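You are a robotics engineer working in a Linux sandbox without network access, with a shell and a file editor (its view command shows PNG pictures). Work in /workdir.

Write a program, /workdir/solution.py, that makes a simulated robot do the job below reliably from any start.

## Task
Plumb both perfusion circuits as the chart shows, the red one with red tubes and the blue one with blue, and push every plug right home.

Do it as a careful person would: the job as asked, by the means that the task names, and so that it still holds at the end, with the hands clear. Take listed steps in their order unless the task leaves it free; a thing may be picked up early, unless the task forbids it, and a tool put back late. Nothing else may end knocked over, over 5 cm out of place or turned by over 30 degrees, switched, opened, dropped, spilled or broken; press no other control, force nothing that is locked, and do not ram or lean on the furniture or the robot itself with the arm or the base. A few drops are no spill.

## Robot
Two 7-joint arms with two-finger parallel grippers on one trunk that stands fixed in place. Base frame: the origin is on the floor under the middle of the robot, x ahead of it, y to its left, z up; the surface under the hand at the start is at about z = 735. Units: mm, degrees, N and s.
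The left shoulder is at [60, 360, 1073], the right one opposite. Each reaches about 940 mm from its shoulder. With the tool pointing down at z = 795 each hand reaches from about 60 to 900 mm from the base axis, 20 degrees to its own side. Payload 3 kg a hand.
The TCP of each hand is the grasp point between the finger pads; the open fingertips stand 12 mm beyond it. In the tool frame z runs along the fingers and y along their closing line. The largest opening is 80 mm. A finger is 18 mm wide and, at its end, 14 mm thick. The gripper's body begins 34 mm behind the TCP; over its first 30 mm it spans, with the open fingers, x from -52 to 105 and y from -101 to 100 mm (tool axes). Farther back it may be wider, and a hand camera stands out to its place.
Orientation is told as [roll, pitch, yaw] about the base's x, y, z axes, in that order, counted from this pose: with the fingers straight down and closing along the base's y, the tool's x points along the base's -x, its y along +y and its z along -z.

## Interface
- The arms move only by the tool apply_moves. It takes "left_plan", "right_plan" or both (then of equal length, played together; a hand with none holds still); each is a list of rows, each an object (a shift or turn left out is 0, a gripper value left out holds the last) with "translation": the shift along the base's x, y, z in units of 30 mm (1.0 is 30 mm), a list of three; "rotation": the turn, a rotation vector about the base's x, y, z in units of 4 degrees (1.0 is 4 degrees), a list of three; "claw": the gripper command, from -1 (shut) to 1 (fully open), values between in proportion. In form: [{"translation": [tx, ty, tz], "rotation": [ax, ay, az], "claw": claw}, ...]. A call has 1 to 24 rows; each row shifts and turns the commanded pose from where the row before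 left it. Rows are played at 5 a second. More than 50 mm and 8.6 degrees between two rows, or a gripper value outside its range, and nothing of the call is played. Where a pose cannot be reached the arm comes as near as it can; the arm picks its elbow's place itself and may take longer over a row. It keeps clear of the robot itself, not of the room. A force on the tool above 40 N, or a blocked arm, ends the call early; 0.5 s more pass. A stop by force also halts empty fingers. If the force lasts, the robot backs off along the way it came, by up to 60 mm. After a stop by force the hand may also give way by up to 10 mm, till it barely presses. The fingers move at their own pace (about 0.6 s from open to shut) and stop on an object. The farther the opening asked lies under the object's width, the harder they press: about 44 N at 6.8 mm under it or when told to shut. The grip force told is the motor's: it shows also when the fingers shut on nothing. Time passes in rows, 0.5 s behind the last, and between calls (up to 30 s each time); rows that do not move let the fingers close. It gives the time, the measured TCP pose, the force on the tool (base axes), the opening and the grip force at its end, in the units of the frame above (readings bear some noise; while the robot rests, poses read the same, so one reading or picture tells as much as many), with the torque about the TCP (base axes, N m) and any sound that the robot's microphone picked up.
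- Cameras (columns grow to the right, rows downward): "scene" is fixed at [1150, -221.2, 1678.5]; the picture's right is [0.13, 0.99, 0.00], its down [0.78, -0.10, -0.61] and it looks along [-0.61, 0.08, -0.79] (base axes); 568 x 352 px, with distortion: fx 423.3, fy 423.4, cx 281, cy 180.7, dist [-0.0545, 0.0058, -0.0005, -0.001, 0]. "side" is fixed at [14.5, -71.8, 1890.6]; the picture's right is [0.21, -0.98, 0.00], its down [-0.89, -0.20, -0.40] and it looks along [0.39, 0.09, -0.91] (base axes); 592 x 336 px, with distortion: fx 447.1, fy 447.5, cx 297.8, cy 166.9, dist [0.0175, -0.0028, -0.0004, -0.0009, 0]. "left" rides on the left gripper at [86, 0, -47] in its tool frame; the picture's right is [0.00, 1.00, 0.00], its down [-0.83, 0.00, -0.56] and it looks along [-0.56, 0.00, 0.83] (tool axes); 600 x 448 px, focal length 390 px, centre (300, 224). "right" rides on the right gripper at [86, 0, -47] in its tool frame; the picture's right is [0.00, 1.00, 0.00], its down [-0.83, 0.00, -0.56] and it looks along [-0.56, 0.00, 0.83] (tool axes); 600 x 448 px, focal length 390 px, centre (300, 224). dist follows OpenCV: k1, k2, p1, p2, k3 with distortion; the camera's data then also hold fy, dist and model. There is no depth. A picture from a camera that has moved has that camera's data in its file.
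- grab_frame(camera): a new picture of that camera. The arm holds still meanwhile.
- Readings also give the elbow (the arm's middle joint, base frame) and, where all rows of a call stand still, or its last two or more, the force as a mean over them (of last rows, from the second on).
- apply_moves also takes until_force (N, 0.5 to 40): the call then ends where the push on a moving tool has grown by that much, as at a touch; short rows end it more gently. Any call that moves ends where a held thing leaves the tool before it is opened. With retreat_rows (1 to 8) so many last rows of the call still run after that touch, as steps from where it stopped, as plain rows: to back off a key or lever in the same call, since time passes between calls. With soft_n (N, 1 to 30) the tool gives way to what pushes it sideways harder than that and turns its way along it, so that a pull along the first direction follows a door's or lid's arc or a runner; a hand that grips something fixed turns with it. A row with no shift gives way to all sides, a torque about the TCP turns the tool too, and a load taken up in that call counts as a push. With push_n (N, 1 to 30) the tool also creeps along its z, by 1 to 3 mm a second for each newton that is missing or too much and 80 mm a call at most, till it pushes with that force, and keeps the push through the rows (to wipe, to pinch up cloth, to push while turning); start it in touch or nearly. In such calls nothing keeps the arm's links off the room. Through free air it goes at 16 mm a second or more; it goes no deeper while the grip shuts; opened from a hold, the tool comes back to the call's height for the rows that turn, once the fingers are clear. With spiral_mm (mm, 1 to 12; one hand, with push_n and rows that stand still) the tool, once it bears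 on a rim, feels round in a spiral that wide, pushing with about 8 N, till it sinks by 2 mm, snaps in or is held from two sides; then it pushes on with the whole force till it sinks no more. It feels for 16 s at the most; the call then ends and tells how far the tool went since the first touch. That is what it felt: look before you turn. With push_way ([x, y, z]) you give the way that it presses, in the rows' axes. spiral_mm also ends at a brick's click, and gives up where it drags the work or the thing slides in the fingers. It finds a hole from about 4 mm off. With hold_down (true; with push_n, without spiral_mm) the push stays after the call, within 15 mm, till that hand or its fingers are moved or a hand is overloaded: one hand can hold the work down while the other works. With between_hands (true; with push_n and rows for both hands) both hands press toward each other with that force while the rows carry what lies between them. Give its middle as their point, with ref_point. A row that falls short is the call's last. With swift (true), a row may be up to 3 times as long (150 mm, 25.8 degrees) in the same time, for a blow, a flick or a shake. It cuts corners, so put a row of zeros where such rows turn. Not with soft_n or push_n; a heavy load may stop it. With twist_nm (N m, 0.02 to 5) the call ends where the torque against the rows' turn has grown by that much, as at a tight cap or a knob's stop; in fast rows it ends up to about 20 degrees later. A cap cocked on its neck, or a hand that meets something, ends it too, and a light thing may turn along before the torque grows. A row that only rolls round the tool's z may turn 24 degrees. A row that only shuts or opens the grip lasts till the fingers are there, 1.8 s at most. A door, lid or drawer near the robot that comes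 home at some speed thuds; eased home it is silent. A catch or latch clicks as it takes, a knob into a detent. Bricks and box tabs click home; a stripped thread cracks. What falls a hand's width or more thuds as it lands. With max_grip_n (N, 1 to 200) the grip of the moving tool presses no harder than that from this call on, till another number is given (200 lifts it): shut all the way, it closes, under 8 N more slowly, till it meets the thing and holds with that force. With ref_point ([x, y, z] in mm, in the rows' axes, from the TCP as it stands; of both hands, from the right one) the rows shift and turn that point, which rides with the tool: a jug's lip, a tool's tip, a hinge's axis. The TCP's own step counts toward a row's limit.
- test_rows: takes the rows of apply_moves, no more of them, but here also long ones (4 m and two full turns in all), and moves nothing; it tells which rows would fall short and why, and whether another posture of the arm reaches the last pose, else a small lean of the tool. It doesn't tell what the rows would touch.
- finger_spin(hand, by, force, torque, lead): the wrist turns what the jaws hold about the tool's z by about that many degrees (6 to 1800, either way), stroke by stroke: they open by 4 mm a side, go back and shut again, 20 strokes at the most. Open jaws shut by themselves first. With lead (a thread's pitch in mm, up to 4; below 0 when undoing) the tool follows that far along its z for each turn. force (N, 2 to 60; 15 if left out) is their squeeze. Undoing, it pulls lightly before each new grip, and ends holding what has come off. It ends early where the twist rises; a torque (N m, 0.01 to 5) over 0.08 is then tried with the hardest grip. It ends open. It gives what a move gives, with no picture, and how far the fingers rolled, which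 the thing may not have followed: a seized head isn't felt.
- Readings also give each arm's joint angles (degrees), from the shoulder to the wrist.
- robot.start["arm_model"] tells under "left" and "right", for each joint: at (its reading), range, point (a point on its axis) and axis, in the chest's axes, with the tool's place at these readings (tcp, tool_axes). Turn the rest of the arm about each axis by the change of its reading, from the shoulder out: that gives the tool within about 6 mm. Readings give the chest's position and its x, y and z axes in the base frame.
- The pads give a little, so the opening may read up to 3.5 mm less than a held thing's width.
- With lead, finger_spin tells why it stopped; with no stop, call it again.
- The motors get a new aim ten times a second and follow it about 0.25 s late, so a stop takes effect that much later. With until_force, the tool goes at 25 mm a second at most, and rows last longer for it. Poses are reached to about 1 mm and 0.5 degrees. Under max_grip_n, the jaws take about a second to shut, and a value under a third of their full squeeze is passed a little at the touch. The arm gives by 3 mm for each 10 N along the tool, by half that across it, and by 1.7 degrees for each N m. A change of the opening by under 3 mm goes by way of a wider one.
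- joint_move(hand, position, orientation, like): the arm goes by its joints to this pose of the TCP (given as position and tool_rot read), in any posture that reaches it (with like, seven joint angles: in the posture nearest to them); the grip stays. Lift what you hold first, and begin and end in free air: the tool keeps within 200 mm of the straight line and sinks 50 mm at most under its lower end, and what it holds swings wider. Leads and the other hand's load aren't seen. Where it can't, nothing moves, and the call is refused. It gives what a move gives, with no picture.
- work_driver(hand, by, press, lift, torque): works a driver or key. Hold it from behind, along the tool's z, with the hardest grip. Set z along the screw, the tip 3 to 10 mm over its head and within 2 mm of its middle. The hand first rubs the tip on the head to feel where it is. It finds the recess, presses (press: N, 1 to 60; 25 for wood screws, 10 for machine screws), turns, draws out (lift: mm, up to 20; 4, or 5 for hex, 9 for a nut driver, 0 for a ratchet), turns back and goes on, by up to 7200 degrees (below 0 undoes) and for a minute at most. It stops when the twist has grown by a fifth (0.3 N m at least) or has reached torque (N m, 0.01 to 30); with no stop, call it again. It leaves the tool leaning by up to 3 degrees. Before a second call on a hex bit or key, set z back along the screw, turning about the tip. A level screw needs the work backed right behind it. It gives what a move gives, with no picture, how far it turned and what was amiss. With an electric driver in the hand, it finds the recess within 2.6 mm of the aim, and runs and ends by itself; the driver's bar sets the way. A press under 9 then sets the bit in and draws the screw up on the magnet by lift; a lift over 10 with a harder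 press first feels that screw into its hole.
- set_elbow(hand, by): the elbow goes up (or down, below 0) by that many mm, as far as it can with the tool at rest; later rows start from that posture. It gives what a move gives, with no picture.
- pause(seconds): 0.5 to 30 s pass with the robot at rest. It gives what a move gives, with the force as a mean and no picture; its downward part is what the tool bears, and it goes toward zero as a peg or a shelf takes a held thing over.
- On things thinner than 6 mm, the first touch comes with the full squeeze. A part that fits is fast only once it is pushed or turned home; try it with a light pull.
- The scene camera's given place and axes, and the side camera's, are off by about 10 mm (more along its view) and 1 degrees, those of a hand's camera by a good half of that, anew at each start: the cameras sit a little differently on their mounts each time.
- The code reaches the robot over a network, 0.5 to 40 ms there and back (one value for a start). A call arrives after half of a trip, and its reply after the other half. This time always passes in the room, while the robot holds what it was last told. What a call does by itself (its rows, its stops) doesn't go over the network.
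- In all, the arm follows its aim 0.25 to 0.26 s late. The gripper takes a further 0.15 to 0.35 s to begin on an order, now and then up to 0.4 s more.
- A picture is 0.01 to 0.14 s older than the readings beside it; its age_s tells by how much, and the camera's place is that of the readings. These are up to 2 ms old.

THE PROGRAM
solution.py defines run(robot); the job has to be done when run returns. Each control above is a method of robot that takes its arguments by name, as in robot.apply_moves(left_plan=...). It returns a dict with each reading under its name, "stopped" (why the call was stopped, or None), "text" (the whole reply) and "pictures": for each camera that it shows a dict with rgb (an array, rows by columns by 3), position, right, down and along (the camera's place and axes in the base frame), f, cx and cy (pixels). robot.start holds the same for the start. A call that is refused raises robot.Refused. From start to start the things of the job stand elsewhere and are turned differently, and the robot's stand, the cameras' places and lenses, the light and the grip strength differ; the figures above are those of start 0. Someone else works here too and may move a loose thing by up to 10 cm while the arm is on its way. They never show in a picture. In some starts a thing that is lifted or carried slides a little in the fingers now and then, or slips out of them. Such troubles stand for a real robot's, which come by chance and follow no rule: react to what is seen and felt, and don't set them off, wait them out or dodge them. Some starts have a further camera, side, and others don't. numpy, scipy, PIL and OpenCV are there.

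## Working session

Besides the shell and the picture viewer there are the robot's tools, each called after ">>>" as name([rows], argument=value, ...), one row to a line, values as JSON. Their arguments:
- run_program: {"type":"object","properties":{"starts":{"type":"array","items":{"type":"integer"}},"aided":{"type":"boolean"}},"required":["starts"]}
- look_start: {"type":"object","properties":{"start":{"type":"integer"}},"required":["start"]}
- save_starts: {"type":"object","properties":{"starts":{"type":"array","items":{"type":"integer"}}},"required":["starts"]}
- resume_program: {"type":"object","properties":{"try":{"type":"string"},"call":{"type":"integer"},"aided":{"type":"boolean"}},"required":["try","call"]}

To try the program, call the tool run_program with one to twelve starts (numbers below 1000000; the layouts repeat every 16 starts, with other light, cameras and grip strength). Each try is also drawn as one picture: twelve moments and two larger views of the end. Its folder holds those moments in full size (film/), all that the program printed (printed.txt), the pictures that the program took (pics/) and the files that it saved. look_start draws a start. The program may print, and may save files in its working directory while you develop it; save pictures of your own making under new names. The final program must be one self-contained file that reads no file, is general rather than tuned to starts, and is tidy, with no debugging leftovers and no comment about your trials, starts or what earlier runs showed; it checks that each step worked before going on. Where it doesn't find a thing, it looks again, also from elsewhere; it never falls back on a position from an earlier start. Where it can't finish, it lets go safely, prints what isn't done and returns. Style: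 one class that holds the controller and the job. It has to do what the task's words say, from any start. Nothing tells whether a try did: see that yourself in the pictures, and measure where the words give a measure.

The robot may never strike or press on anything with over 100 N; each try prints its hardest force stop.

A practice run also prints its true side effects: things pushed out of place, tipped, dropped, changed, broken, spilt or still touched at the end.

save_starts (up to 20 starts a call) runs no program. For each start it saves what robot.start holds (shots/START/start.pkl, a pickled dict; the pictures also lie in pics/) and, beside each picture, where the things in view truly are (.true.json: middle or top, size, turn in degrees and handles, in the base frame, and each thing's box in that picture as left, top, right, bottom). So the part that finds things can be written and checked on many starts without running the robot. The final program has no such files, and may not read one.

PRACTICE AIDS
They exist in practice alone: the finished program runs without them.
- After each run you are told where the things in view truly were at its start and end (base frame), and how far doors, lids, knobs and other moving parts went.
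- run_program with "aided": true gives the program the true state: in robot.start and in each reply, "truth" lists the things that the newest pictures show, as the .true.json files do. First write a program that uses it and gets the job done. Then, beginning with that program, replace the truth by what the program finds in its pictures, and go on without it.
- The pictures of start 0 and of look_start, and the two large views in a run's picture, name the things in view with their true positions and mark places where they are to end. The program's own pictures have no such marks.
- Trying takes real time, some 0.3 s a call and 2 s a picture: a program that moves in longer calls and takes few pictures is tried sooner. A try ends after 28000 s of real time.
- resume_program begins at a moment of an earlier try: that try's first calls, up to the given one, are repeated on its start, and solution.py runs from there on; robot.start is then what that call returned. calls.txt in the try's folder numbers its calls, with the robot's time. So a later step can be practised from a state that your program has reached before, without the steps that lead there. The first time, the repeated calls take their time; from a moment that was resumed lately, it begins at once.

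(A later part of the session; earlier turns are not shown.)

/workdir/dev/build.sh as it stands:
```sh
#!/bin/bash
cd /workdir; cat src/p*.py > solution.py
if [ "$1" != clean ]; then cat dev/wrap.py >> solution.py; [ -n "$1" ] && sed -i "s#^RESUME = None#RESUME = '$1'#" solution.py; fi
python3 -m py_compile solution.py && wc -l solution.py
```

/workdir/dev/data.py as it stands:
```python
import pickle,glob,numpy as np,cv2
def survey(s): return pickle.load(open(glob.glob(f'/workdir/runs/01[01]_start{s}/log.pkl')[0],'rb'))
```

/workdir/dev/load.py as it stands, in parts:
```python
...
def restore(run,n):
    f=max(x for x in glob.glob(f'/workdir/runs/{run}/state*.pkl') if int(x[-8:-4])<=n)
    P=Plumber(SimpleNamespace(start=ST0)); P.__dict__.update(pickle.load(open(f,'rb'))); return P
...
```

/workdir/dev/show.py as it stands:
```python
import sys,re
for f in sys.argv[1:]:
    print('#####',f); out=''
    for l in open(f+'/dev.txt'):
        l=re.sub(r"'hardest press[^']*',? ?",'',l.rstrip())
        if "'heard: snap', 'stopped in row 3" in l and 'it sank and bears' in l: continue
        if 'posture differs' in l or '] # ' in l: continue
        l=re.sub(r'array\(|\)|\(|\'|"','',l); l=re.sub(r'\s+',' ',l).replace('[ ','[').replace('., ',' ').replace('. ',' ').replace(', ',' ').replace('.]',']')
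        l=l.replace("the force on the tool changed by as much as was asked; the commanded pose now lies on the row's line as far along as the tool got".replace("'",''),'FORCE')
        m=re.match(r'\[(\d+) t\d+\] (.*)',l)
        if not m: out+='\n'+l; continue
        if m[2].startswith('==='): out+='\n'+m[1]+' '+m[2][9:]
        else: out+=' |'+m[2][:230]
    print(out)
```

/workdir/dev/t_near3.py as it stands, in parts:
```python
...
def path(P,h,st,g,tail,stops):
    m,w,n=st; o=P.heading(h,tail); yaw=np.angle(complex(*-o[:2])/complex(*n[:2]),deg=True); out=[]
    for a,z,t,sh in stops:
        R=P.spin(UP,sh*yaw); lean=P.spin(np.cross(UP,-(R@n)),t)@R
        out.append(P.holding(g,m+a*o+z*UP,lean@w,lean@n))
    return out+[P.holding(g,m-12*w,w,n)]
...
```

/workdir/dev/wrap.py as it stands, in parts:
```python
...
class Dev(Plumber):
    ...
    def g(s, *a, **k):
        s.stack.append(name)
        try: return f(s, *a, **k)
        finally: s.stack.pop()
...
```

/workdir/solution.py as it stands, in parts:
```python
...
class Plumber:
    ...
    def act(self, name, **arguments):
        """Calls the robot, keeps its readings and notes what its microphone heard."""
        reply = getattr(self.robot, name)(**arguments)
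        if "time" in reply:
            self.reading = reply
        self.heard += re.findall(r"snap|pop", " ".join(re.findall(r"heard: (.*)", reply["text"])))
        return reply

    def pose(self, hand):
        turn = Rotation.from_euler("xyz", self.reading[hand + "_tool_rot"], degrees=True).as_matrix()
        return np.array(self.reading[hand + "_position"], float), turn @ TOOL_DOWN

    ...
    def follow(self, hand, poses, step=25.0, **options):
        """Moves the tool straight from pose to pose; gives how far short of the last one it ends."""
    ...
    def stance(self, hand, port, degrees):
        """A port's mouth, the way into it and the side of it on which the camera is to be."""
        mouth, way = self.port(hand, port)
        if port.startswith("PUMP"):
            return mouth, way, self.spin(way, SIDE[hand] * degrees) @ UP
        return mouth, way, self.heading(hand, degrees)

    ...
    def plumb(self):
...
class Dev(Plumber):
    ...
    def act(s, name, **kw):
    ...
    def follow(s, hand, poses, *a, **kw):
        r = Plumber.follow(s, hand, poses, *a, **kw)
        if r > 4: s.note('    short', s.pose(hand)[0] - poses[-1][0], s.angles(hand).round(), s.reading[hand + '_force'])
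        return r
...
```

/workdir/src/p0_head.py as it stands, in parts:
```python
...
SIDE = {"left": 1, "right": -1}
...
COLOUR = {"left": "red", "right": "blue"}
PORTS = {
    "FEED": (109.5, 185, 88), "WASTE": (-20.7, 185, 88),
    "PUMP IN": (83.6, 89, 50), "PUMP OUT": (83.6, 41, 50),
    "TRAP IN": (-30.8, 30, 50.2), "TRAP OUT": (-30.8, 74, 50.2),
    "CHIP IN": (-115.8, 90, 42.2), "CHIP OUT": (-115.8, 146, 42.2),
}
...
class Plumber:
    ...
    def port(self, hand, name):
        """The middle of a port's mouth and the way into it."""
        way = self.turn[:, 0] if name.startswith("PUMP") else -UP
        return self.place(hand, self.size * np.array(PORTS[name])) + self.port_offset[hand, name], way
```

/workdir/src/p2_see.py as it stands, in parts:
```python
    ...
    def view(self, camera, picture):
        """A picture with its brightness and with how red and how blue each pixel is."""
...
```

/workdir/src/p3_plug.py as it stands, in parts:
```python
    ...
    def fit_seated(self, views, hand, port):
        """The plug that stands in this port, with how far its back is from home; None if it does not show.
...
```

>>> run_program(starts=[24,26], aided=true)

```text
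start 24: the program ran to its end; ended at 2999 s after 1487 calls; force stops 0; side effects: none; picture: runs/026_start24/film.png
truly, at the start (base frame, mm): red tube middle [603.0, 268.0, 739.0]; red plug middle [478.0, 307.0, 741.0], turned -108.0 degrees; red plug middle [728.0, 229.0, 741.0], turned -107.0 degrees; red tube middle [538.0, 241.0, 739.0]; red plug middle [409.0, 262.0, 741.0], turned -105.0 degrees; red plug middle [668.0, 233.0, 741.0], turned -93.0 degrees; red tube middle [582.0, 306.0, 739.0]; red plug middle [456.0, 271.0, 741.0], turned -74.0 degrees; red plug middle [710.0, 336.0, 741.0], turned -79.0 degrees; red tube middle [537.0, 352.0, 739.0]; red plug middle [407.0, 335.0, 741.0], turned -83.0 degrees; red plug middle [667.0, 369.0, 741.0], turned -83.0 degrees; blue tube middle [668.0, -332.0, 739.0]; blue plug middle [540.0, -304.0, 741.0], turned -102.0 degrees; blue plug middle [796.0, -359.0, 741.0], turned -102.0 degrees; blue tube middle [543.0, -365.0, 739.0]
truly, at the end (base frame, mm): red tube middle [512.0, 11.0, 838.0]; red plug middle [460.0, 40.0, 784.0], turned -46.0 degrees; red plug middle [545.0, 25.0, 794.0], turned 46.0 degrees; red tube middle [637.0, 85.0, 835.0]; red plug middle [653.0, 39.0, 785.0], turned 90.0 degrees; red plug middle [685.0, 135.0, 830.0], turned 31.0 degrees; red tube middle [575.0, 18.0, 785.0]; red plug middle [617.0, 15.0, 754.0], turned 144.0 degrees; red plug middle [647.0, 66.0, 756.0], turned -56.0 degrees; red tube middle [534.0, -82.0, 805.0]; red plug middle [545.0, -20.0, 792.0], turned -91.0 degrees; red plug middle [441.0, -115.0, 754.0], turned 96.0 degrees; blue tube middle [575.0, -98.0, 786.0]; blue plug middle [653.0, -91.0, 785.0], turned 90.0 degrees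; blue plug middle [545.0, -80.0, 792.0], turned 93.0 degrees; blue tube middle [629.0, -196.0, 829.0]
red PUMP IN: the plug slipped out of the fingers
blue FEED: the plug slipped out of the fingers
blue PUMP OUT: the plug slipped out of the fingers
red TRAP IN: the plug slipped out of the fingers
red PUMP OUT: something is in the fingers' way
red PUMP OUT: something is in the fingers' way
red PUMP OUT: something is in the fingers' way
blue TRAP OUT: the plug slipped out of the fingers
blue TRAP OUT: the fingers did not close on one plug
blue CHIP OUT: something is in the fingers' way
blue CHIP OUT: the plug slipped out of the fingers
blue WASTE: the fingers did not close on one plug
blue WASTE: the fingers did not close on one plug
blue WASTE: the fingers did not close on one plug
red CHIP IN: the plug slipped out of the fingers
Not done: red PUMP OUT, red CHIP OUT, red WASTE
seated 13 calls 1487

start 26: the program ran to its end; ended at 1890 s after 854 calls; force stops 0; side effects: none; picture: runs/026_start26/film.png
truly, at the start (base frame, mm): red tube middle [535.0, 273.0, 739.0]; red plug middle [405.0, 261.0, 741.0], turned -85.0 degrees; red plug middle [666.0, 286.0, 741.0], turned -85.0 degrees; red tube middle [614.0, 338.0, 739.0]; red plug middle [486.0, 309.0, 741.0], turned -75.0 degrees; red plug middle [743.0, 355.0, 741.0], turned -86.0 degrees; red tube middle [535.0, 353.0, 739.0]; red plug middle [405.0, 341.0, 741.0], turned -82.0 degrees; red plug middle [666.0, 364.0, 741.0], turned -84.0 degrees; red tube middle [605.0, 448.0, 739.0]; red plug middle [480.0, 486.0, 741.0], turned -107.0 degrees; red plug middle [731.0, 411.0, 741.0], turned -107.0 degrees; blue tube middle [631.0, -279.0, 739.0]; blue plug middle [503.0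, -254.0, 741.0], turned -103.0 degrees; blue plug middle [761.0, -297.0, 741.0], turned -95.0 degrees; blue tube middle [582.0, -309.0, 739.0]
truly, at the end (base frame, mm): red tube middle [569.0, 36.0, 836.0]; red plug middle [544.0, 30.0, 792.0], turned -66.0 degrees; red plug middle [649.0, 41.0, 785.0], turned -92.0 degrees; red tube middle [512.0, 61.0, 838.0]; red plug middle [460.0, 91.0, 786.0], turned -44.0 degrees; red plug middle [545.0, 74.0, 792.0], turned 44.0 degrees; red tube middle [432.0, 80.0, 761.0]; red plug middle [549.0, 102.0, 755.0], turned 47.0 degrees; red plug middle [318.0, 63.0, 707.0], turned 151.0 degrees; red tube middle [635.0, 136.0, 837.0]; red plug middle [685.0, 185.0, 830.0], turned 173.0 degrees; red plug middle [653.0, 89.0, 785.0], turned -90.0 degrees; blue tube middle [549.0, -98.0, 802.0]; blue plug middle [649.0, -137.0, 754.0], turned 55.0 degrees; blue plug middle [460.0, -90.0, 784.0], turned 46.0 degrees; blue tube middle [629.0, -144.0, 834.0]
red PUMP IN: the plug slipped out of the fingers
blue FEED: the plug slipped out of the fingers
blue PUMP OUT: the plug slipped out of the fingers
red TRAP IN: the plug slipped out of the fingers
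red CHIP IN: the plug slipped out of the fingers
blue TRAP OUT: the plug slipped out of the fingers
Not done: red CHIP OUT, red WASTE, blue CHIP OUT, blue WASTE
seated 12 calls 854
```

```bash
cd /workdir; python3 dev/show.py runs/026_start26 | sed 's/|plan [0-9]* [0-9]*s/|p/g; s/|REFUSED[^|]*//g; s/ cpu [0-9]*//' | cut -c1-520
```

```text
##### runs/026_start26
 |cal True 8 [576 -0.1 734.4] 1.0033995895808203
25 l PUMP IN #1 |plugs 3 8 |p [-186 339 7] sl55 sk0 c2 p45 lee10 |p lay15 0 -35 1 lee20 |picked 0.94 w 11.4 true -0.5 0.6 |p lay15 0 -35 1 lee20 |!!! dropped on purpose at [-68 87 188] |apply_moves [heard: thud] |!!! setback the plug slipped out of the fingers w 0.0
58 l PUMP IN #2 |plugs 3 6 |p [169 407 6] sl50 sk0 c1 p45 lee9 |p lay10 0 -35 1 lee16 |picked 0.95 w 11.6 true -0.0 1.2 |p lay10 0 -35 1 lee20 |in 8.0 -0.3 0.4 w 11.6
90 l FEED #1 |plugs 3 3 |tube [-186 40 3] 1.00/0.80 |tube [-1 106 11] 1.00/0.72 |p [-186 40 3] sl45 sk0 c0 p st100 lee10 |apply_moves [stopped in row 10 left hand: FORCE] |short [0.9 0.8 4 ] [-75 -70 111 123 83 85 -4] [-0.9 0.8 -0.1] |picked 0.96 w 11.7 true -0.7 0.4 |in 7.8 -1.0 -0.5 w 11.7
124 r PUMP IN #1 |plugs 3 8 |p [-140 309 6] sl45 sk0 c0 p25 lee9 |p lay15 0 -35 1 lee18 |picked 0.92 w 11.7 |p lay15 0 -35 1 lee18 |in 7.3 -0.2 -0.3 w 11.7
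157 r FEED #1 |plugs 3 1 |tube [-191 86 12] 1.00/0.85 |p [-191 86 12] sl45 sk0 c0 p st100 lee28 |picked 0.98 w 12.1 |!!! dropped on purpose at [15 223 155] |!!! setback the plug slipped out of the fingers w 0.2
186 r FEED #2 |plugs 3 0 |# |plugs 6 2 |tube [-33 251 20] 1.00/0.62 |p [-33 251 20] sl45 sk0 c2 p st100 lee25 |picked 0.84 w 12.0 |in 7.3 -0.6 1.1 w 12.0
225 l PUMP OUT #1 |plugs 3 4 |p [105 287 6] sl55 sk0 c2 p25 lee13 |p lay0 7 -35 1 lee17 |picked 0.74 w 11.6 true 0.4 1.1 |p lay0 7 -35 1 lee24 |in 8.0 -0.2 0.5 w 11.6 |plugs 3 2 |tube [-191 55 2] 1.00/0.82 |p [-191 55 2] sl45 sk0 c0 p st-0 lee14
267 r PUMP OUT #1 |plugs 3 5 |p [-99 384 6] sl45 sk0 c0 p0 lee36 |p lay0 7 -35 1 lee12 |picked 0.94 w 11.3 |p lay0 7 -35 1 lee18 |!!! dropped on purpose at [30 46 81] |!!! setback the plug slipped out of the fingers w 0.0
300 r PUMP OUT #2 |plugs 3 3 |p [-37 344 6] sl55 sk0 c2 p0 lee29 |p lay10 7 -35 1 lee25 |picked 0.97 w 11.8 |p lay10 7 -35 1 lee25 |in 7.4 -0.5 0.1 w 11.8 |plugs 3 4 |tube [-190 64 3] 1.00/0.84 |tube [-198 41 56] 1.00/0.50 |p [-190 64 3] sl45 sk0 c5 p st0 lee18
338 l TRAP IN #1 |plugs 3 1 |tube [-191 55 3] 1.00/0.82 |p [-191 55 3] sl45 sk0 c1 p st-0 lee14 |picked 0.94 w 11.7 true -0.1 2.0 |!!! dropped on purpose at [-63 35 122] |!!! setback the plug slipped out of the fingers w 0.1
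368 l TRAP IN #2 |joint_move [heard: thud thud] |plugs 3 2 |tube [-185 53 1] 1.00/0.80 |tube [-12 109 11] 1.00/0.74 |p [-185 53 1] sl45 sk0 c3 p st-0 lee14 |picked 0.92 w 12.3 true -0.3 1.0 |in 7.7 0.6 0.0 w 12.2
400 r TRAP IN #1 |plugs 3 3 |tube [-190 63 2] 1.00/0.85 |tube [-198 41 55] 1.00/0.51 |p [-190 63 2] sl45 sk0 c4 p st0 lee14 |picked 0.97 w 11.6 |in 7.1 -1.3 0.0 w 11.7
434 l CHIP IN #1 |plugs 3 2 |p [-105 305 6] sl45 sk0 c0 p0 lee25 |p lay-60 95 45 1 lee19 |picked 0.90 w 11.8 true -0.1 1.2 |!!! dropped on purpose at [37 345 280] |apply_moves [heard: thud] |!!! setback the plug slipped out of the fingers w 0.1
462 l CHIP IN #2 |plugs 3 2 |p [-106 318 6] sl62 sk0 c6 p25 lee12 |p None |p [-106 318 6] sl55 sk0 c5 p0 lee23 |p lay-45 95 45 1 lee19 |picked 0.94 w 11.5 true -0.0 0.9 |p lay-45 95 45 1 lee20 |in 8.0 -1.3 -0.6 w 11.5
495 l TRAP OUT #1 |plugs 3 2 |tube [-13 268 1] 1.00/0.83 |tube [-15 108 11] 0.28/0.64 |p [-13 268 1] sl50 sk0 c5 p st-0 lee18 |picked 0.96 w 11.6 true -0.6 -0.7 |in 7.8 1.3 -0.4 w 11.5
529 r CHIP IN #1 |plugs 3 1 |p [-88 250 7] sl110 sk0 c13 p25 lee23 |p lay420 0 -30 1 lee24 |picked 0.72 w 11.7 true -0.2 0.8 |!!! table |p lay420 0 -30 1 lee25
559 r CHIP IN #2 |plugs 3 2 |p [-163 418 6] sl55 sk0 c2 p45 lee8 |p lay-45 95 45 1 lee18 |picked 0.94 w 11.5 true -0.2 0.3 |p lay-45 95 45 1 lee19 |in 7.5 -0.3 0.2 w 11.6
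590 r TRAP OUT #1 |plugs 3 1 |tube [-33 261 1] 1.00/0.85 |p [-33 261 1] sl45 sk0 c0 p st0 lee25 |picked 0.98 w 12.5 true -1.0 0.4 |!!! dropped on purpose at [-30 93 132] |!!! setback the plug slipped out of the fingers w 0.0
623 r TRAP OUT #2 |plugs 3 0 |# |plugs 6 3 |tube [-235 41 6] 0.89/0.78 |p [-235 41 6] sl50 sk0 c1 p st0 lee19 |picked 0.96 w 11.9 |in 4.1 -0.7 -0.5 w 11.9
663 l CHIP OUT #1 |plugs 3 1 |plugs 3 0 |# |plugs 3 0 |# |plugs 3 0 |# |plugs 3 2 |plugs 3 2 |plugs 3 2
712 l CHIP OUT #2 |plugs 3 2 |plugs 3 0 |# |plugs 3 0 |# |plugs 3 0 |# |plugs 3 2 |plugs 3 2 |plugs 3 3
760 l WASTE #1
762 r CHIP OUT #1 |plugs 3 0 |# |plugs 3 0 |# |plugs 3 0 |# |plugs 3 0 |# |plugs 3 2 |plugs 3 2 |plugs 3 0 |#
807 r CHIP OUT #2 |plugs 3 0 |# |plugs 3 0 |# |plugs 3 0 |# |plugs 3 0 |# |plugs 3 3 |plugs 3 3 |plugs 3 0 |#
851 r WASTE #1 |END 12 cpu 531
```

View /workdir/runs/026_start26/film.png

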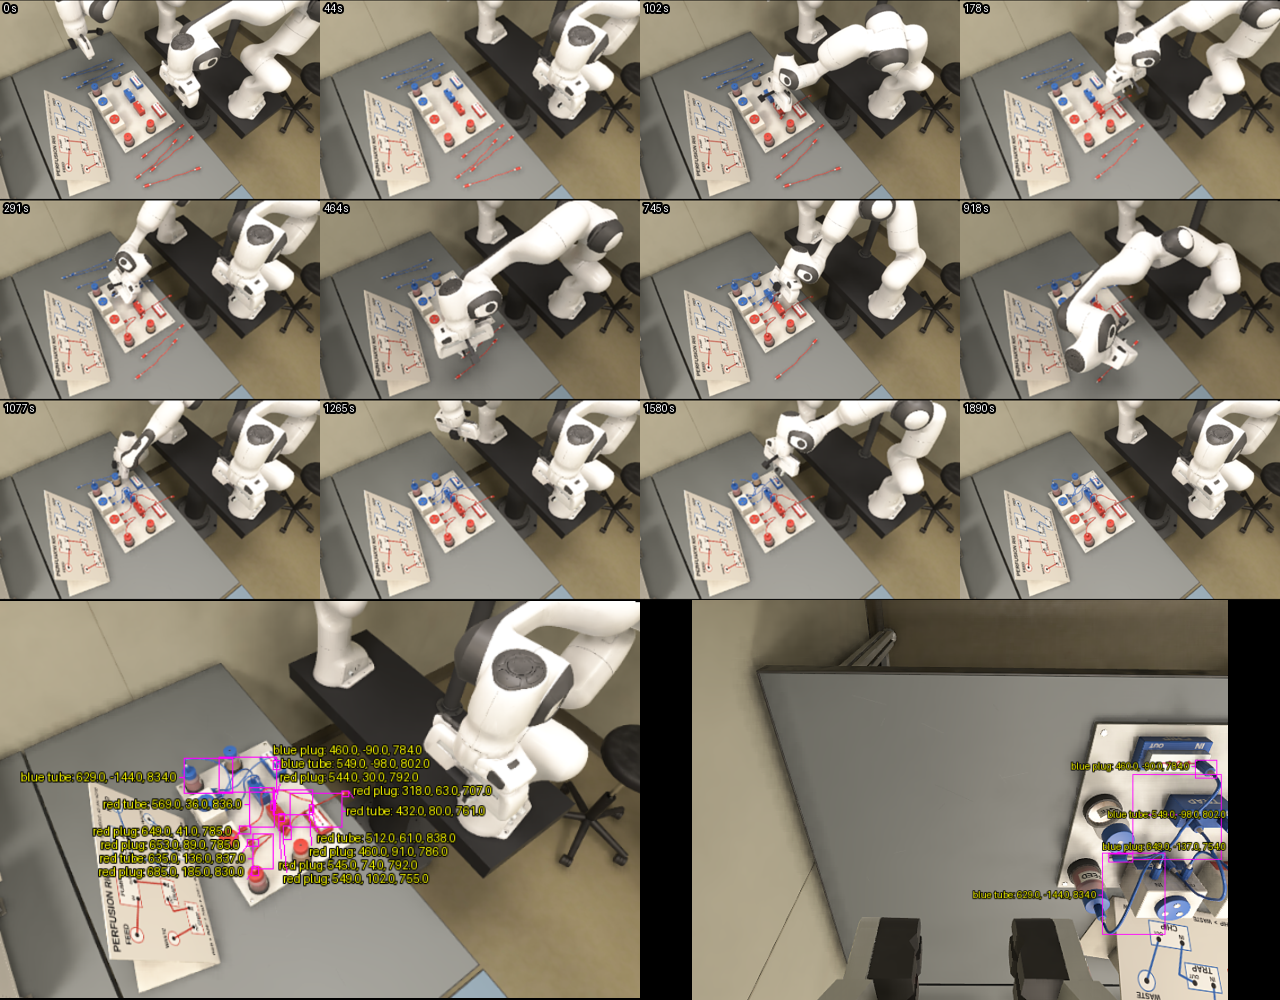

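```bash
cd /workdir/dev; cat > t_trace.py <<'E'
exec(open('/workdir/dev/load.py').read())
for run in sys.argv[1:]:
    P=restore(run,9999); last={}
    for f in sorted(glob.glob(f'/workdir/runs/{run}/log/*')):
        d=pickle.load(open(f,'rb'))
        for key in d['seated']:
            m,w=P.port(*key); home=m-7*w
            T=[t for t in d['truth'] or [] if t['name']==COLOUR[key[0]]+' plug' and np.linalg.norm(np.array(t['centre'])-home)<9]
            if T:
                c=np.array(T[0]['centre']); s=(c,T[0].get('tilt'))
                if key not in last: last[key]=s+(d['n'],)
                elif np.abs(c-last[key][0]).max()>0.9: print(run[-2:],key,'moved',c-last[key][0],'tilt',last[key][1],s[1],'between',last[key][2],d['n'],d['step'][:2],d['tag']); last[key]=s+(d['n'],)
                else: last[key]=last[key][:2]+(d['n'],)
E
python3 t_trace.py 026_start26 026_start24 024_start21 021_start47 021_start50 021_start51 021_start52 021_start60 | cut -c1-170
```

```text
26 ('left', 'PUMP OUT') moved [-4.  0.  0.] tilt 90 89 between 366 370 ('left', 'TRAP IN') plan_second
26 ('left', 'CHIP IN') moved [0. 1. 2.] tilt 2 5 between 525 533 ('right', 'CHIP IN') seat_first
24 ('left', 'PUMP OUT') moved [-2.  0.  0.] tilt 88 90 between 372 376 ('left', 'TRAP IN') plan_second
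24 ('left', 'PUMP OUT') moved [ 0.  3. -3.] tilt 90 104 between 390 394 ('left', 'TRAP IN') seat_second/pick
24 ('left', 'TRAP IN') moved [-1.  0. -1.] tilt 6 2 between 517 543 ('left', 'TRAP IN') inspect
24 ('right', 'TRAP IN') moved [-1.  0.  1.] tilt 0 5 between 897 900 ('right', 'CHIP OUT') put_back
24 ('right', 'TRAP IN') moved [ 1.  0. -1.] tilt 5 1 between 1145 1162 ('right', 'TRAP IN') inspect
21 ('left', 'FEED') moved [ 0.  0. -5.] tilt 0 2 between 129 146 ('right', 'PUMP IN') seat_first
21 ('left', 'TRAP IN') moved [ 0.  0. -5.] tilt 0 0 between 410 428 ('right', 'TRAP IN') plan_second
21 ('left', 'CHIP IN') moved [ 0. -2.  0.] tilt 0 8 between 595 609 ('left', 'TRAP OUT') seat_second/insert
21 ('left', 'CHIP IN') moved [-1.  1. -4.] tilt 8 6 between 609 630 ('right', 'CHIP IN') seat_first
21 ('left', 'CHIP IN') moved [ 1.  1. -1.] tilt 6 0 between 731 748 ('left', 'CHIP IN') inspect
21 ('right', 'CHIP IN') moved [2. 1. 1.] tilt 0 13 between 775 783 ('right', 'TRAP OUT') pick
21 ('right', 'CHIP IN') moved [-1.  0.  0.] tilt 13 6 between 784 792 ('left', 'CHIP OUT') seat_first
21 ('right', 'TRAP OUT') moved [ 0.  0. -5.] tilt 2 2 between 775 792 ('left', 'CHIP OUT') seat_first
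21 ('right', 'CHIP IN') moved [-1. -1. -1.] tilt 6 1 between 861 876 ('right', 'CHIP IN') inspect
21 ('left', 'CHIP OUT') moved [-1. -2.  0.] tilt 3 3 between 918 932 ('left', 'WASTE') seat_second/insert
21 ('left', 'CHIP OUT') moved [ 0.  1. -5.] tilt 3 0 between 972 994 ('left', 'WASTE') pick
21 ('left', 'WASTE') moved [ 0.  0. -5.] tilt 0 0 between 982 1002 ('right', 'CHIP OUT') seat_first
50 ('left', 'PUMP OUT') moved [ 0.  0. -1.] tilt 87 89 between 238 252 ('left', 'TRAP IN') seat_second/insert
52 ('left', 'PUMP OUT') moved [-1.  0.  1.] tilt 90 86 between 248 252 ('left', 'TRAP IN') seat_second
60 ('right', 'FEED') moved [0. 1. 0.] tilt 3 2 between 205 217 ('right', 'PUMP OUT') seat_first/insert
```

```bash
cd /workdir; dev/build.sh; cat >> solution.py <<'E'

class Probe(Dev):
    def insert(s, hand, port, stance, grip):
        Dev.insert(s, hand, port, stance, grip)
        if port != 'FEED': return
        way = stance[1]; p, R = s.pose(hand)
        def go(d):
            n = len(s.heard); s.follow(hand, [(p - d * way, R)], step=1); r = s.act('pause', seconds=0.6)
            return '%.1f:%.2f/%.1fN%s' % (d, -(s.pose(hand)[0] - p) @ way, np.array(r[hand + '_force']) @ way, ''.join(s.heard[n:]))
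        print('bottom', *[go(d) for d in (0, -1, -2, -3, -4, 0)])
        print('out', *[go(d) for d in np.arange(0.75, 10, 0.75)])
        print('in', *[go(d) for d in np.arange(8, -5, -0.5)])
        print('out', *[go(d) for d in (0, 2, 4, 5)]); print('in', *[go(d) for d in (2, 0, -2, -4)])
        raise SystemExit
def run(robot):
    try: Probe(robot).plumb()
    except SystemExit: pass
E
```

```text
1381 solution.py
```

>>> run_program(starts=[21], aided=true)

```text
start 21: the program ran to its end; ended at 285 s after 195 calls; force stops 0; side effects: none; picture: runs/027_start21/film.png
truly, at the start (base frame, mm): red tube middle [501.0, 175.0, 739.0]; red plug middle [370.0, 188.0, 741.0], turned -96.0 degrees; red plug middle [631.0, 161.0, 741.0], turned -96.0 degrees; red tube middle [577.0, 266.0, 740.0]; red plug middle [469.0, 192.0, 741.0], turned -56.0 degrees; red plug middle [685.0, 340.0, 741.0], turned -56.0 degrees; red tube middle [616.0, 258.0, 739.0]; red plug middle [491.0, 299.0, 741.0], turned -108.0 degrees; red plug middle [742.0, 223.0, 741.0], turned -103.0 degrees; red tube middle [515.0, 362.0, 739.0]; red plug middle [397.0, 305.0, 741.0], turned -64.0 degrees; red plug middle [632.0, 420.0, 741.0], turned -64.0 degrees; blue tube middle [560.0, -415.0, 739.0]; blue plug middle [434.0, -381.0, 741.0], turned -105.0 degrees; blue plug middle [687.0, -449.0, 741.0], turned -105.0 degrees; blue tube middle [608.0, -455.0, 739.0]
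truly, at the end (base frame, mm): red tube middle [501.0, 175.0, 739.0]; red plug middle [370.0, 188.0, 741.0], turned -96.0 degrees; red plug middle [631.0, 161.0, 741.0], turned -96.0 degrees; red tube middle [577.0, 266.0, 740.0]; red plug middle [469.0, 192.0, 741.0], turned -56.0 degrees; red plug middle [685.0, 340.0, 741.0], turned -56.0 degrees; red tube middle [616.0, 258.0, 739.0]; red plug middle [742.0, 223.0, 741.0], turned -103.0 degrees; red tube middle [583.0, 38.0, 837.0]; red plug middle [603.0, -11.0, 785.0], turned 90.0 degrees; red plug middle [635.0, 85.0, 830.0], turned 4.0 degrees; blue tube middle [560.0, -415.0, 739.0]; blue plug middle [434.0, -381.0, 741.0], turned -105.0 degrees; blue plug middle [687.0, -449.0, 741.0], turned -105.0 degrees; blue tube middle [608.0, -455.0, 739.0]; blue plug middle [482.0, -418.0, 741.0], turned -106.0 degrees
bottom 0.0:0.00/-1.2N -1.0:0.00/-2.9N -2.0:-0.10/-3.8N -3.0:-0.10/-7.6N -4.0:-0.10/-9.9N 0.0:-0.10/-2.7N
out 0.8:-0.10/0.1N 1.5:0.00/4.8N 2.2:0.80/6.2N 3.0:1.30/5.4N 3.8:2.70/5.8N 4.5:3.20/6.5N 5.2:5.00/1.3N 6.0:5.50/2.5N 6.8:7.60/-1.0Npop 7.5:7.60/-0.6N 8.2:8.50/-0.4N 9.0:8.50/-0.5N 9.8:9.50/0.3N
in 8.0:8.70/0.1N 7.5:8.70/-0.4N 7.0:7.90/-2.1N 6.5:7.20/-1.8N 6.0:7.20/-1.6N 5.5:6.70/-2.5N 5.0:6.30/-2.3N 4.5:6.30/-2.9N 4.0:5.80/-4.6N 3.5:5.40/-4.7N 3.0:5.10/-5.6N 2.5:5.00/-5.9N 2.0:4.30/-7.1N 1.5:4.30/-7.7N 1.0:4.00/-8.2N 0.5:2.70/-5.5N 0.0:2.70/-5.5N -0.5:1.50/-6.8N -1.0:1.50/-5.6N -1.5:0.50/-5.8Nsnap -2.0:0.50/-6.7N -2.5:0.10/-8.1N -3.0:0.10/-7.3N -3.5:0.10/-7.9N -4.0:0.10/-9.2N -4.5:0.10/-10.7N
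out 0.0:0.10/-0.3N 2.0:1.10/5.7N 4.0:3.10/5.6N 5.0:5.60/0.0N
in 2.0:4.80/-5.9N 0.0:2.70/-6.3N -2.0:0.50/-5.6N -4.0:0.10/-10.5N
```

```bash
cd /workdir/dev; cat > t_insp4.py <<'E'
exec(open('/workdir/dev/load.py').read())
import os
rows=[]
for run in sorted(os.path.basename(f) for f in glob.glob('/workdir/runs/02[235]_*')):
    P=restore(run,9999); D=[pickle.load(open(f,'rb')) for f in sorted(glob.glob(f'/workdir/runs/{run}/log/*'))[-14:]]
    if D[0]['tag']!='inspect': continue
    for h in SIDE:
        V=[P.view(h,d) for d in D if d['cam']==h and d['tag']=='inspect']; g=[];l=[]
        for port in PORTS:
            r=P.fit_seated(V,h,port); m,w=P.port(h,port); g.append((m-r.centre)@w-11); l.append(np.degrees(np.arccos(r.axis@w)))
        rows.append((run[2]+'_'+run[9:]+h[0],np.array(g),np.array(l)))
pickle.dump(rows,open('/tmp/rows.pkl','wb'))
G=np.array([r[1] for r in rows]); L=np.array([r[2] for r in rows]); names=list(PORTS)
np.set_printoptions(precision=2)
print('mean',G.mean(0),'sd',G.std(0)); vert=[0,1,4,5,6,7]
C=G-np.median(G[:,vert],1,keepdims=True); print('corr',C.mean(0),C.std(0))
for A,t in ((G,'raw'),(C,'cm')):
    I=np.dstack(np.unravel_index(np.argsort(-A.ravel()),A.shape))[0][:9]
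    print(t,[(rows[i][0],names[j],round(float(A[i,j]),2),round(float(L[i,j]))) for i,j in I])
print('pump max',G[:,2:4].max(0),'lean max',L.max(0))
E
python3 t_insp4.py
```

```text
mean [ 0.28  0.36 -0.81 -0.91  0.16  0.35  0.26  0.2 ] sd [0.49 0.34 0.29 0.32 0.55 0.29 0.38 0.33]
corr [ 0.01  0.1  -1.08 -1.18 -0.1   0.08 -0.   -0.07] [0.47 0.2  0.31 0.36 0.5  0.18 0.3  0.2 ]
raw [('3_84l', 'TRAP IN', 1.98, 6), ('3_81l', 'WASTE', 1.47, 4), ('3_84r', 'CHIP IN', 1.4, 1), ('3_84r', 'FEED', 1.35, 0), ('5_94l', 'FEED', 1.29, 0), ('5_86r', 'TRAP IN', 1.09, 0), ('3_82r', 'CHIP OUT', 0.95, 1), ('3_82r', 'CHIP IN', 0.94, 2), ('2_64l', 'FEED', 0.93, 4)]
cm [('3_84l', 'TRAP IN', 2.12, 6), ('5_94l', 'FEED', 1.03, 0), ('3_84r', 'CHIP IN', 1.01, 1), ('3_84r', 'FEED', 0.96, 0), ('3_81l', 'WASTE', 0.84, 4), ('3_90l', 'FEED', 0.8, 2), ('2_69r', 'FEED', 0.76, 1), ('5_87l', 'FEED', 0.63, 1), ('2_64l', 'FEED', 0.61, 4)]
pump max [-0.25 -0.23] lean max [4.19 4.02 2.59 3.45 5.51 3.04 3.35 2.55]
```

```bash
cd /workdir; python3 dev/show.py runs/026_start24 | sed 's/|plan [0-9]* [0-9]*s/|p/g; s/|REFUSED[^|]*//g; s/ cpu [0-9]*//; s/ true [-0-9. ]*//g; s/ lay[-0-9 ]*//g; s/apply_moves .stopped in row [0-9]* [a-z]* hand: //g; s/|short[^|]*//g; s/ sk0//g' | cut -c1-400 | sed -n '3,4p;7,50p'; cat runs/02[235]_*/dev.txt | grep "  tube" | awk '{print $NF}' | cut -d/ -f1 | sort | uniq -c | tail -9 | tr '\n' ' '
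```

```text
25 l PUMP IN #1 |plugs 3 8 |p [-183 384 6] sl45 c0 p45 lee11 |plee17 |picked 0.91 w 11.5|plee18 |!!! dropped on purpose at [-68 87 188] |apply_moves [heard: thud] |!!! setback the plug slipped out of the fingers w 0.0
56 l PUMP IN #2 |plugs 3 6 |p [-181 316 6] sl45 c0 p0 lee21 |plee19 |picked 0.90 w 11.5|plee18 |in 7.9 -0.5 0.3 w 11.5
154 r FEED #1 |plugs 3 1 |tube [-191 84 13] 1.00/0.89 |p [-191 84 13] sl45 c0 p st100 lee26 |picked 0.97 w 12.1 |!!! dropped on purpose at [15 222 156] |!!! setback the plug slipped out of the fingers w 0.0
183 r FEED #2 |plugs 3 0 |# |plugs 6 4 |tube [-35 250 20] 1.00/0.63 |p [-35 250 20] sl45 c2 p st100 lee21 |picked 0.86 w 11.9 |in 8.0 0.9 1.5 w 11.7
222 l PUMP OUT #1 |plugs 3 4 |p [-134 318 6] sl45 c1 p25 lee14 |plee18 |picked 0.89 w 11.6|plee29 |in 7.0 -0.5 0.4 w 11.6 |plugs 3 1 |tube [-191 48 3] 1.00/0.81 |p [-191 48 3] sl45 c0 p st-0 lee21
266 r PUMP OUT #1 |plugs 3 6 |p [189 440 6] sl50 c1 p45 lee10 |plee26 |picked 0.98 w 11.7 |plee20 |!!! dropped on purpose at [29 46 78] |!!! setback the plug slipped out of the fingers w 0.2
302 r PUMP OUT #2 |plugs 3 4 |p [-49 246 6] sl45 sk-15 c8 p0 lee19 |plee14 |picked 0.94 w 11.5|plee19 |in 6.6 -0.2 -0.3 w 11.1 |plugs 3 2 |tube [-189 73 3] 1.00/0.88 |p [-189 73 3] sl45 c4 p st0 lee18
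344 l TRAP IN #1 |plugs 3 1 |tube [-191 48 3] 1.00/0.82 |p [-191 48 3] sl45 c0 p st-0 lee21 |picked 0.95 w 11.5|!!! dropped on purpose at [-64 34 122] |!!! setback the plug slipped out of the fingers w 0.0
374 l TRAP IN #2 |plugs 3 0 |# |plugs 6 2 |tube [20 96 11] 0.89/0.67 |p [18 105 13] sl45 sk30 c15 p st-0 lee16 |picked 0.74 w 11.4|joint_move [heard: pop] |in 6.1 -1.2 1.0 w 11.5 |inspected left 4 {left TRAP IN: 3.1 left TRAP OUT: 21.3} |inspected right 3 {left TRAP IN: 3.1 left TRAP OUT: 21.3}
442 l PUMP OUT #2 |plugs 3 3 |tube [-135 -51 12] 1.00/0.73 |tube [71 120 11] 0.94/0.71 |tube [43 84 11] 1.00/0.70 |p [-135 -51 12] sl70 c44 p st0 lee24 |FORCE] |!!! setback something is in the fingers way w 22.9
459 l PUMP OUT #3 |plugs 3 3 |tube [-135 -51 12] 1.00/0.72 |tube [43 84 11] 1.00/0.70 |tube [51 109 38] 0.89/0.50 |p [-135 -51 12] sl70 c51 p st0 lee18 |FORCE] |!!! setback something is in the fingers way w 22.9
475 l PUMP OUT #4 |plugs 3 3 |tube [72 120 11] 1.00/0.76 |tube [-135 -51 12] 1.00/0.73 |tube [43 85 11] 1.00/0.71 |plugs 6 3 |tube [72 120 11] 1.00/0.78 |tube [-135 -51 12] 1.00/0.74 |tube [44 85 11] 1.00/0.70
489 l PUMP OUT #5 |plugs 3 3 |tube [72 120 11] 1.00/0.73 |tube [-135 -51 12] 1.00/0.73 |tube [43 85 11] 1.00/0.71 |plugs 6 4 |tube [72 120 11] 1.00/0.78 |tube [-135 -50 12] 1.00/0.75 |tube [44 85 11] 1.00/0.71
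503 l PUMP OUT #6 |plugs 3 3 |tube [-135 -51 13] 1.00/0.73 |tube [71 120 11] 1.00/0.73 |tube [43 85 11] 0.97/0.71 |p [-135 -51 13] sl70 c55 p st0 lee19 |FORCE] |!!! setback something is in the fingers way w 22.9
519 l PUMP OUT #7
521 l PUMP OUT #8
523 l PUMP OUT #9
525 l PUMP OUT #10
527 l TRAP IN #3 |p [-31 30 44] sl45 c0 p st-0 lee22 |picked 0.00 w 11.8|apply_moves [heard: pop stopped in row 3 left hand: FORCE] |in 7.5 0.3 0.4 w 11.8 |inspected left 3 {} |inspected right 3 {}
570 r TRAP IN #1 |plugs 3 2 |tube [-188 75 2] 0.94/0.87 |p [-188 75 2] sl45 c4 p st0 lee19 |picked 0.96 w 11.4|in 7.4 -0.1 -0.0 w 11.5
603 r CHIP IN #1 |plugs 3 2 |p [-68 288 6] sl45 sk-15 c8 p0 lee34 |plee18 |picked 0.92 w 11.1 |plee20 |in 6.9 -3.8 -0.3 w 11.0
635 r TRAP OUT #1 |plugs 3 1 |tube [-54 300 2] 1.00/0.89 |p [-54 300 2] sl40 c1 p st0 lee21 |picked 0.99 w 11.9 |!!! dropped on purpose at [-30 97 132] |!!! setback the plug slipped out of the fingers w 0.0
668 r TRAP OUT #2 |plugs 3 1 |tube [28 184 11] 1.00/0.77 |plugs 6 4 |tube [-222 16 5] 0.78/0.82 |tube [28 185 11] 1.00/0.76 |tube [27 80 17] 0.92/0.65 |tube [27 195 44] 0.94/0.50 |!!! unplug |p [-116 90 34] sl45 c0 p st-45 lee18 |picked 0.00 w 11.9 |apply_moves [heard: pop] |!!! table |plee12 |inspected left 3 {left FEED: 3.5} |inspected right 4 {left FEED: 3.5}
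735 l FEED #2 |p [109 185 79] sl45 c2 p st60 lee20 |picked 0.00 w 11.5|apply_moves [heard: pop] |in 9.9 -0.6 -1.2 w 11.6 |inspected left 3 {} |inspected right 4 {}
777 r CHIP IN #2 |plugs 3 2 |p [122 414 3] sl45 c0 p45 lee19 |plee19 |picked 0.96 w 11.7 |plee24 |in 8.9 0.7 0.3 w 11.7
809 r TRAP OUT #3 |plugs 3 1 |tube [-153 229 1] 1.00/0.85 |p [-153 229 1] sl50 c1 p st0 lee13 |!!! setback the fingers did not close on one plug w 1.6
828 r TRAP OUT #4 |plugs 3 1 |tube [-164 230 3] 0.97/0.87 |p [-164 230 3] sl50 c8 p st0 lee13 |picked 0.97 w 11.8 |in 7.4 0.8 0.3 w 11.7
862 r CHIP OUT #1 |plugs 3 0 |# |plugs 3 0 |# |plugs 3 0 |# |plugs 3 0 |# |plugs 3 2 |p [28 76 20] sl50 c9 p45 lee40 |plee18 |!!! setback something is in the fingers way w 23.4
903 r CHIP OUT #2 |plugs 3 0 |# |plugs 3 0 |# |plugs 3 0 |# |plugs 3 0 |# |plugs 3 3 |p [24 96 15] sl50 c5 p45 lee18 |plee19 |picked 0.78 w 12.0 |plee19 |!!! dropped on purpose at [-112 197 125] |!!! setback the plug slipped out of the fingers w 0.0
958 r CHIP OUT #3 |plugs 3 2 |p [-200 161 6] sl45 c3 p45 lee15 |plee18 |picked 0.94 w 10.8 |plee18 |in 7.8 2.7 0.9 w 10.7
994 r WASTE #1 |plugs 3 1 |tube [18 265 23] 0.94/0.85 |p [18 265 23] sl45 c0 p st85 lee36 |!!! setback the fingers did not close on one plug w 0.1
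1013 r WASTE #2 |plugs 3 1 |tube [14 257 12] 1.00/0.88 |p [14 257 12] sl50 c4 p st85 lee36 |!!! setback the fingers did not close on one plug w 0.0
1030 r WASTE #3 |plugs 3 1 |tube [17 255 10] 1.00/0.89 |p [17 255 10] sl45 c7 p st85 lee38 |!!! setback the fingers did not close on one plug w 0.0
1047 r WASTE #4 |!!! unplug |p [-116 147 34] sl45 c0 p st-40 lee18 |picked 0.00 w 11.9 |apply_moves [heard: pop] |!!! table |plee46 |inspected left 3 {} |inspected right 6 {right FEED: 3.5 right TRAP IN: 2.6}
1103 r FEED #3 |p [110 185 82] sl45 c0 p st100 lee44 |picked 0.00 w 11.4 |apply_moves [heard: pop] |in 6.4 -0.1 1.3 w 11.3 |inspected left 3 {right TRAP IN: 2.6} |inspected right 6 {right TRAP IN: 2.6}
1145 r TRAP IN #2 |p [-31 30 43] sl45 c0 p st0 lee19 |picked 0.00 w 11.7|apply_moves [heard: pop] |in 7.9 -0.4 -0.1 w 11.6 |inspected left 3 {left FEED: 3.5} |inspected right 6 {left FEED: 3.5}
1189 l FEED #3 |p [109 185 79] sl45 c2 p st60 lee20 |picked 0.00 w 11.6|apply_moves [heard: pop] |in 10.3 -1.5 -1.4 w 11.5 |inspected left 3 {} |inspected right 6 {}
1231 r CHIP OUT #4 |plugs 3 2 |p [132 367 6] sl70 c5 p25 lee10 |p None |p [-122 417 7] sl55 c2 p0 lee13 |plee18 |picked 0.96 w 11.9 |plee18 |in 7.0 0.9 0.6 w 11.9
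1264 r WASTE #5 |plugs 3 1 |tube [-5 255 1] 1.00/0.86 |p [-5 255 1] sl55 c2 p st85 lee30 |picked 0.92 w 11.9 |in 11.1 2.1 1.1 w 11.9
1298 l CHIP IN #1 |plugs 3 2 |p [-90 408 6] sl50 c1 p0 lee13 |plee19 |picked 0.90 w 11.6|!!! dropped on purpose at [56 378 281] |apply_moves [heard: thud] |!!! setback the plug slipped out of the fingers w 0.1
1325 l CHIP IN #2 |plugs 3 2 |p [-36 398 6] sl62 c3 p0 lee17 |p None |p [-36 398 6] sl70 c5 p0 lee22 |p None |p [-36 398 6] sl55 c2 p0 lee2 |plee18 |picked 0.92 w 11.7|plee18 |in 8.2 -0.4 0.2 w 11.7
1359 l TRAP OUT #1 |plugs 3 2 |tube [-10 262 1] 1.00/0.81 |tube [82 122 11] 0.25/0.68 |p [-10 262 1] sl50 c4 p st-0 lee19 |picked 0.92 w 11.8|in 8.2 1.2 -0.1 w 11.8
1393 l CHIP OUT #1 |plugs 3 0 |# |plugs 3 0 |# |plugs 3 0 |# |plugs 3 0 |# |plugs 3 2 |tube [81 123 11] 0.94/0.74 |tube [53 70 11] 1.00/0.62 |plugs 3 2 |tube [80 122 11] 0.92/0.77 |tube [53 70 11] 0.97/0.72 |plugs 3 2 |tube [-149 -64 14] 0.92/0.77 |tube [52 69 11] 1.00/0.57
1439 l CHIP OUT #2 |plugs 3 0 |# |plugs 3 0 |# |plugs 3 0 |# |plugs 3 0 |# |plugs 3 2 |tube [81 123 11] 0.92/0.75 |tube [53 70 11] 1.00/0.62 |plugs 3 2 |tube [80 122 11] 1.00/0.76 |tube [53 70 11] 1.00/0.73 |plugs 3 2 |tube [-149 -64 13] 0.94/0.77 |tube [52 70 11] 0.97/0.57
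1484 l WASTE #1 |END 13 cpu 685
      1 0.75       1 0.81       4 0.83       4 0.86       1 0.89       2 0.92       2 0.94      17 0.97     203 1.00 
```

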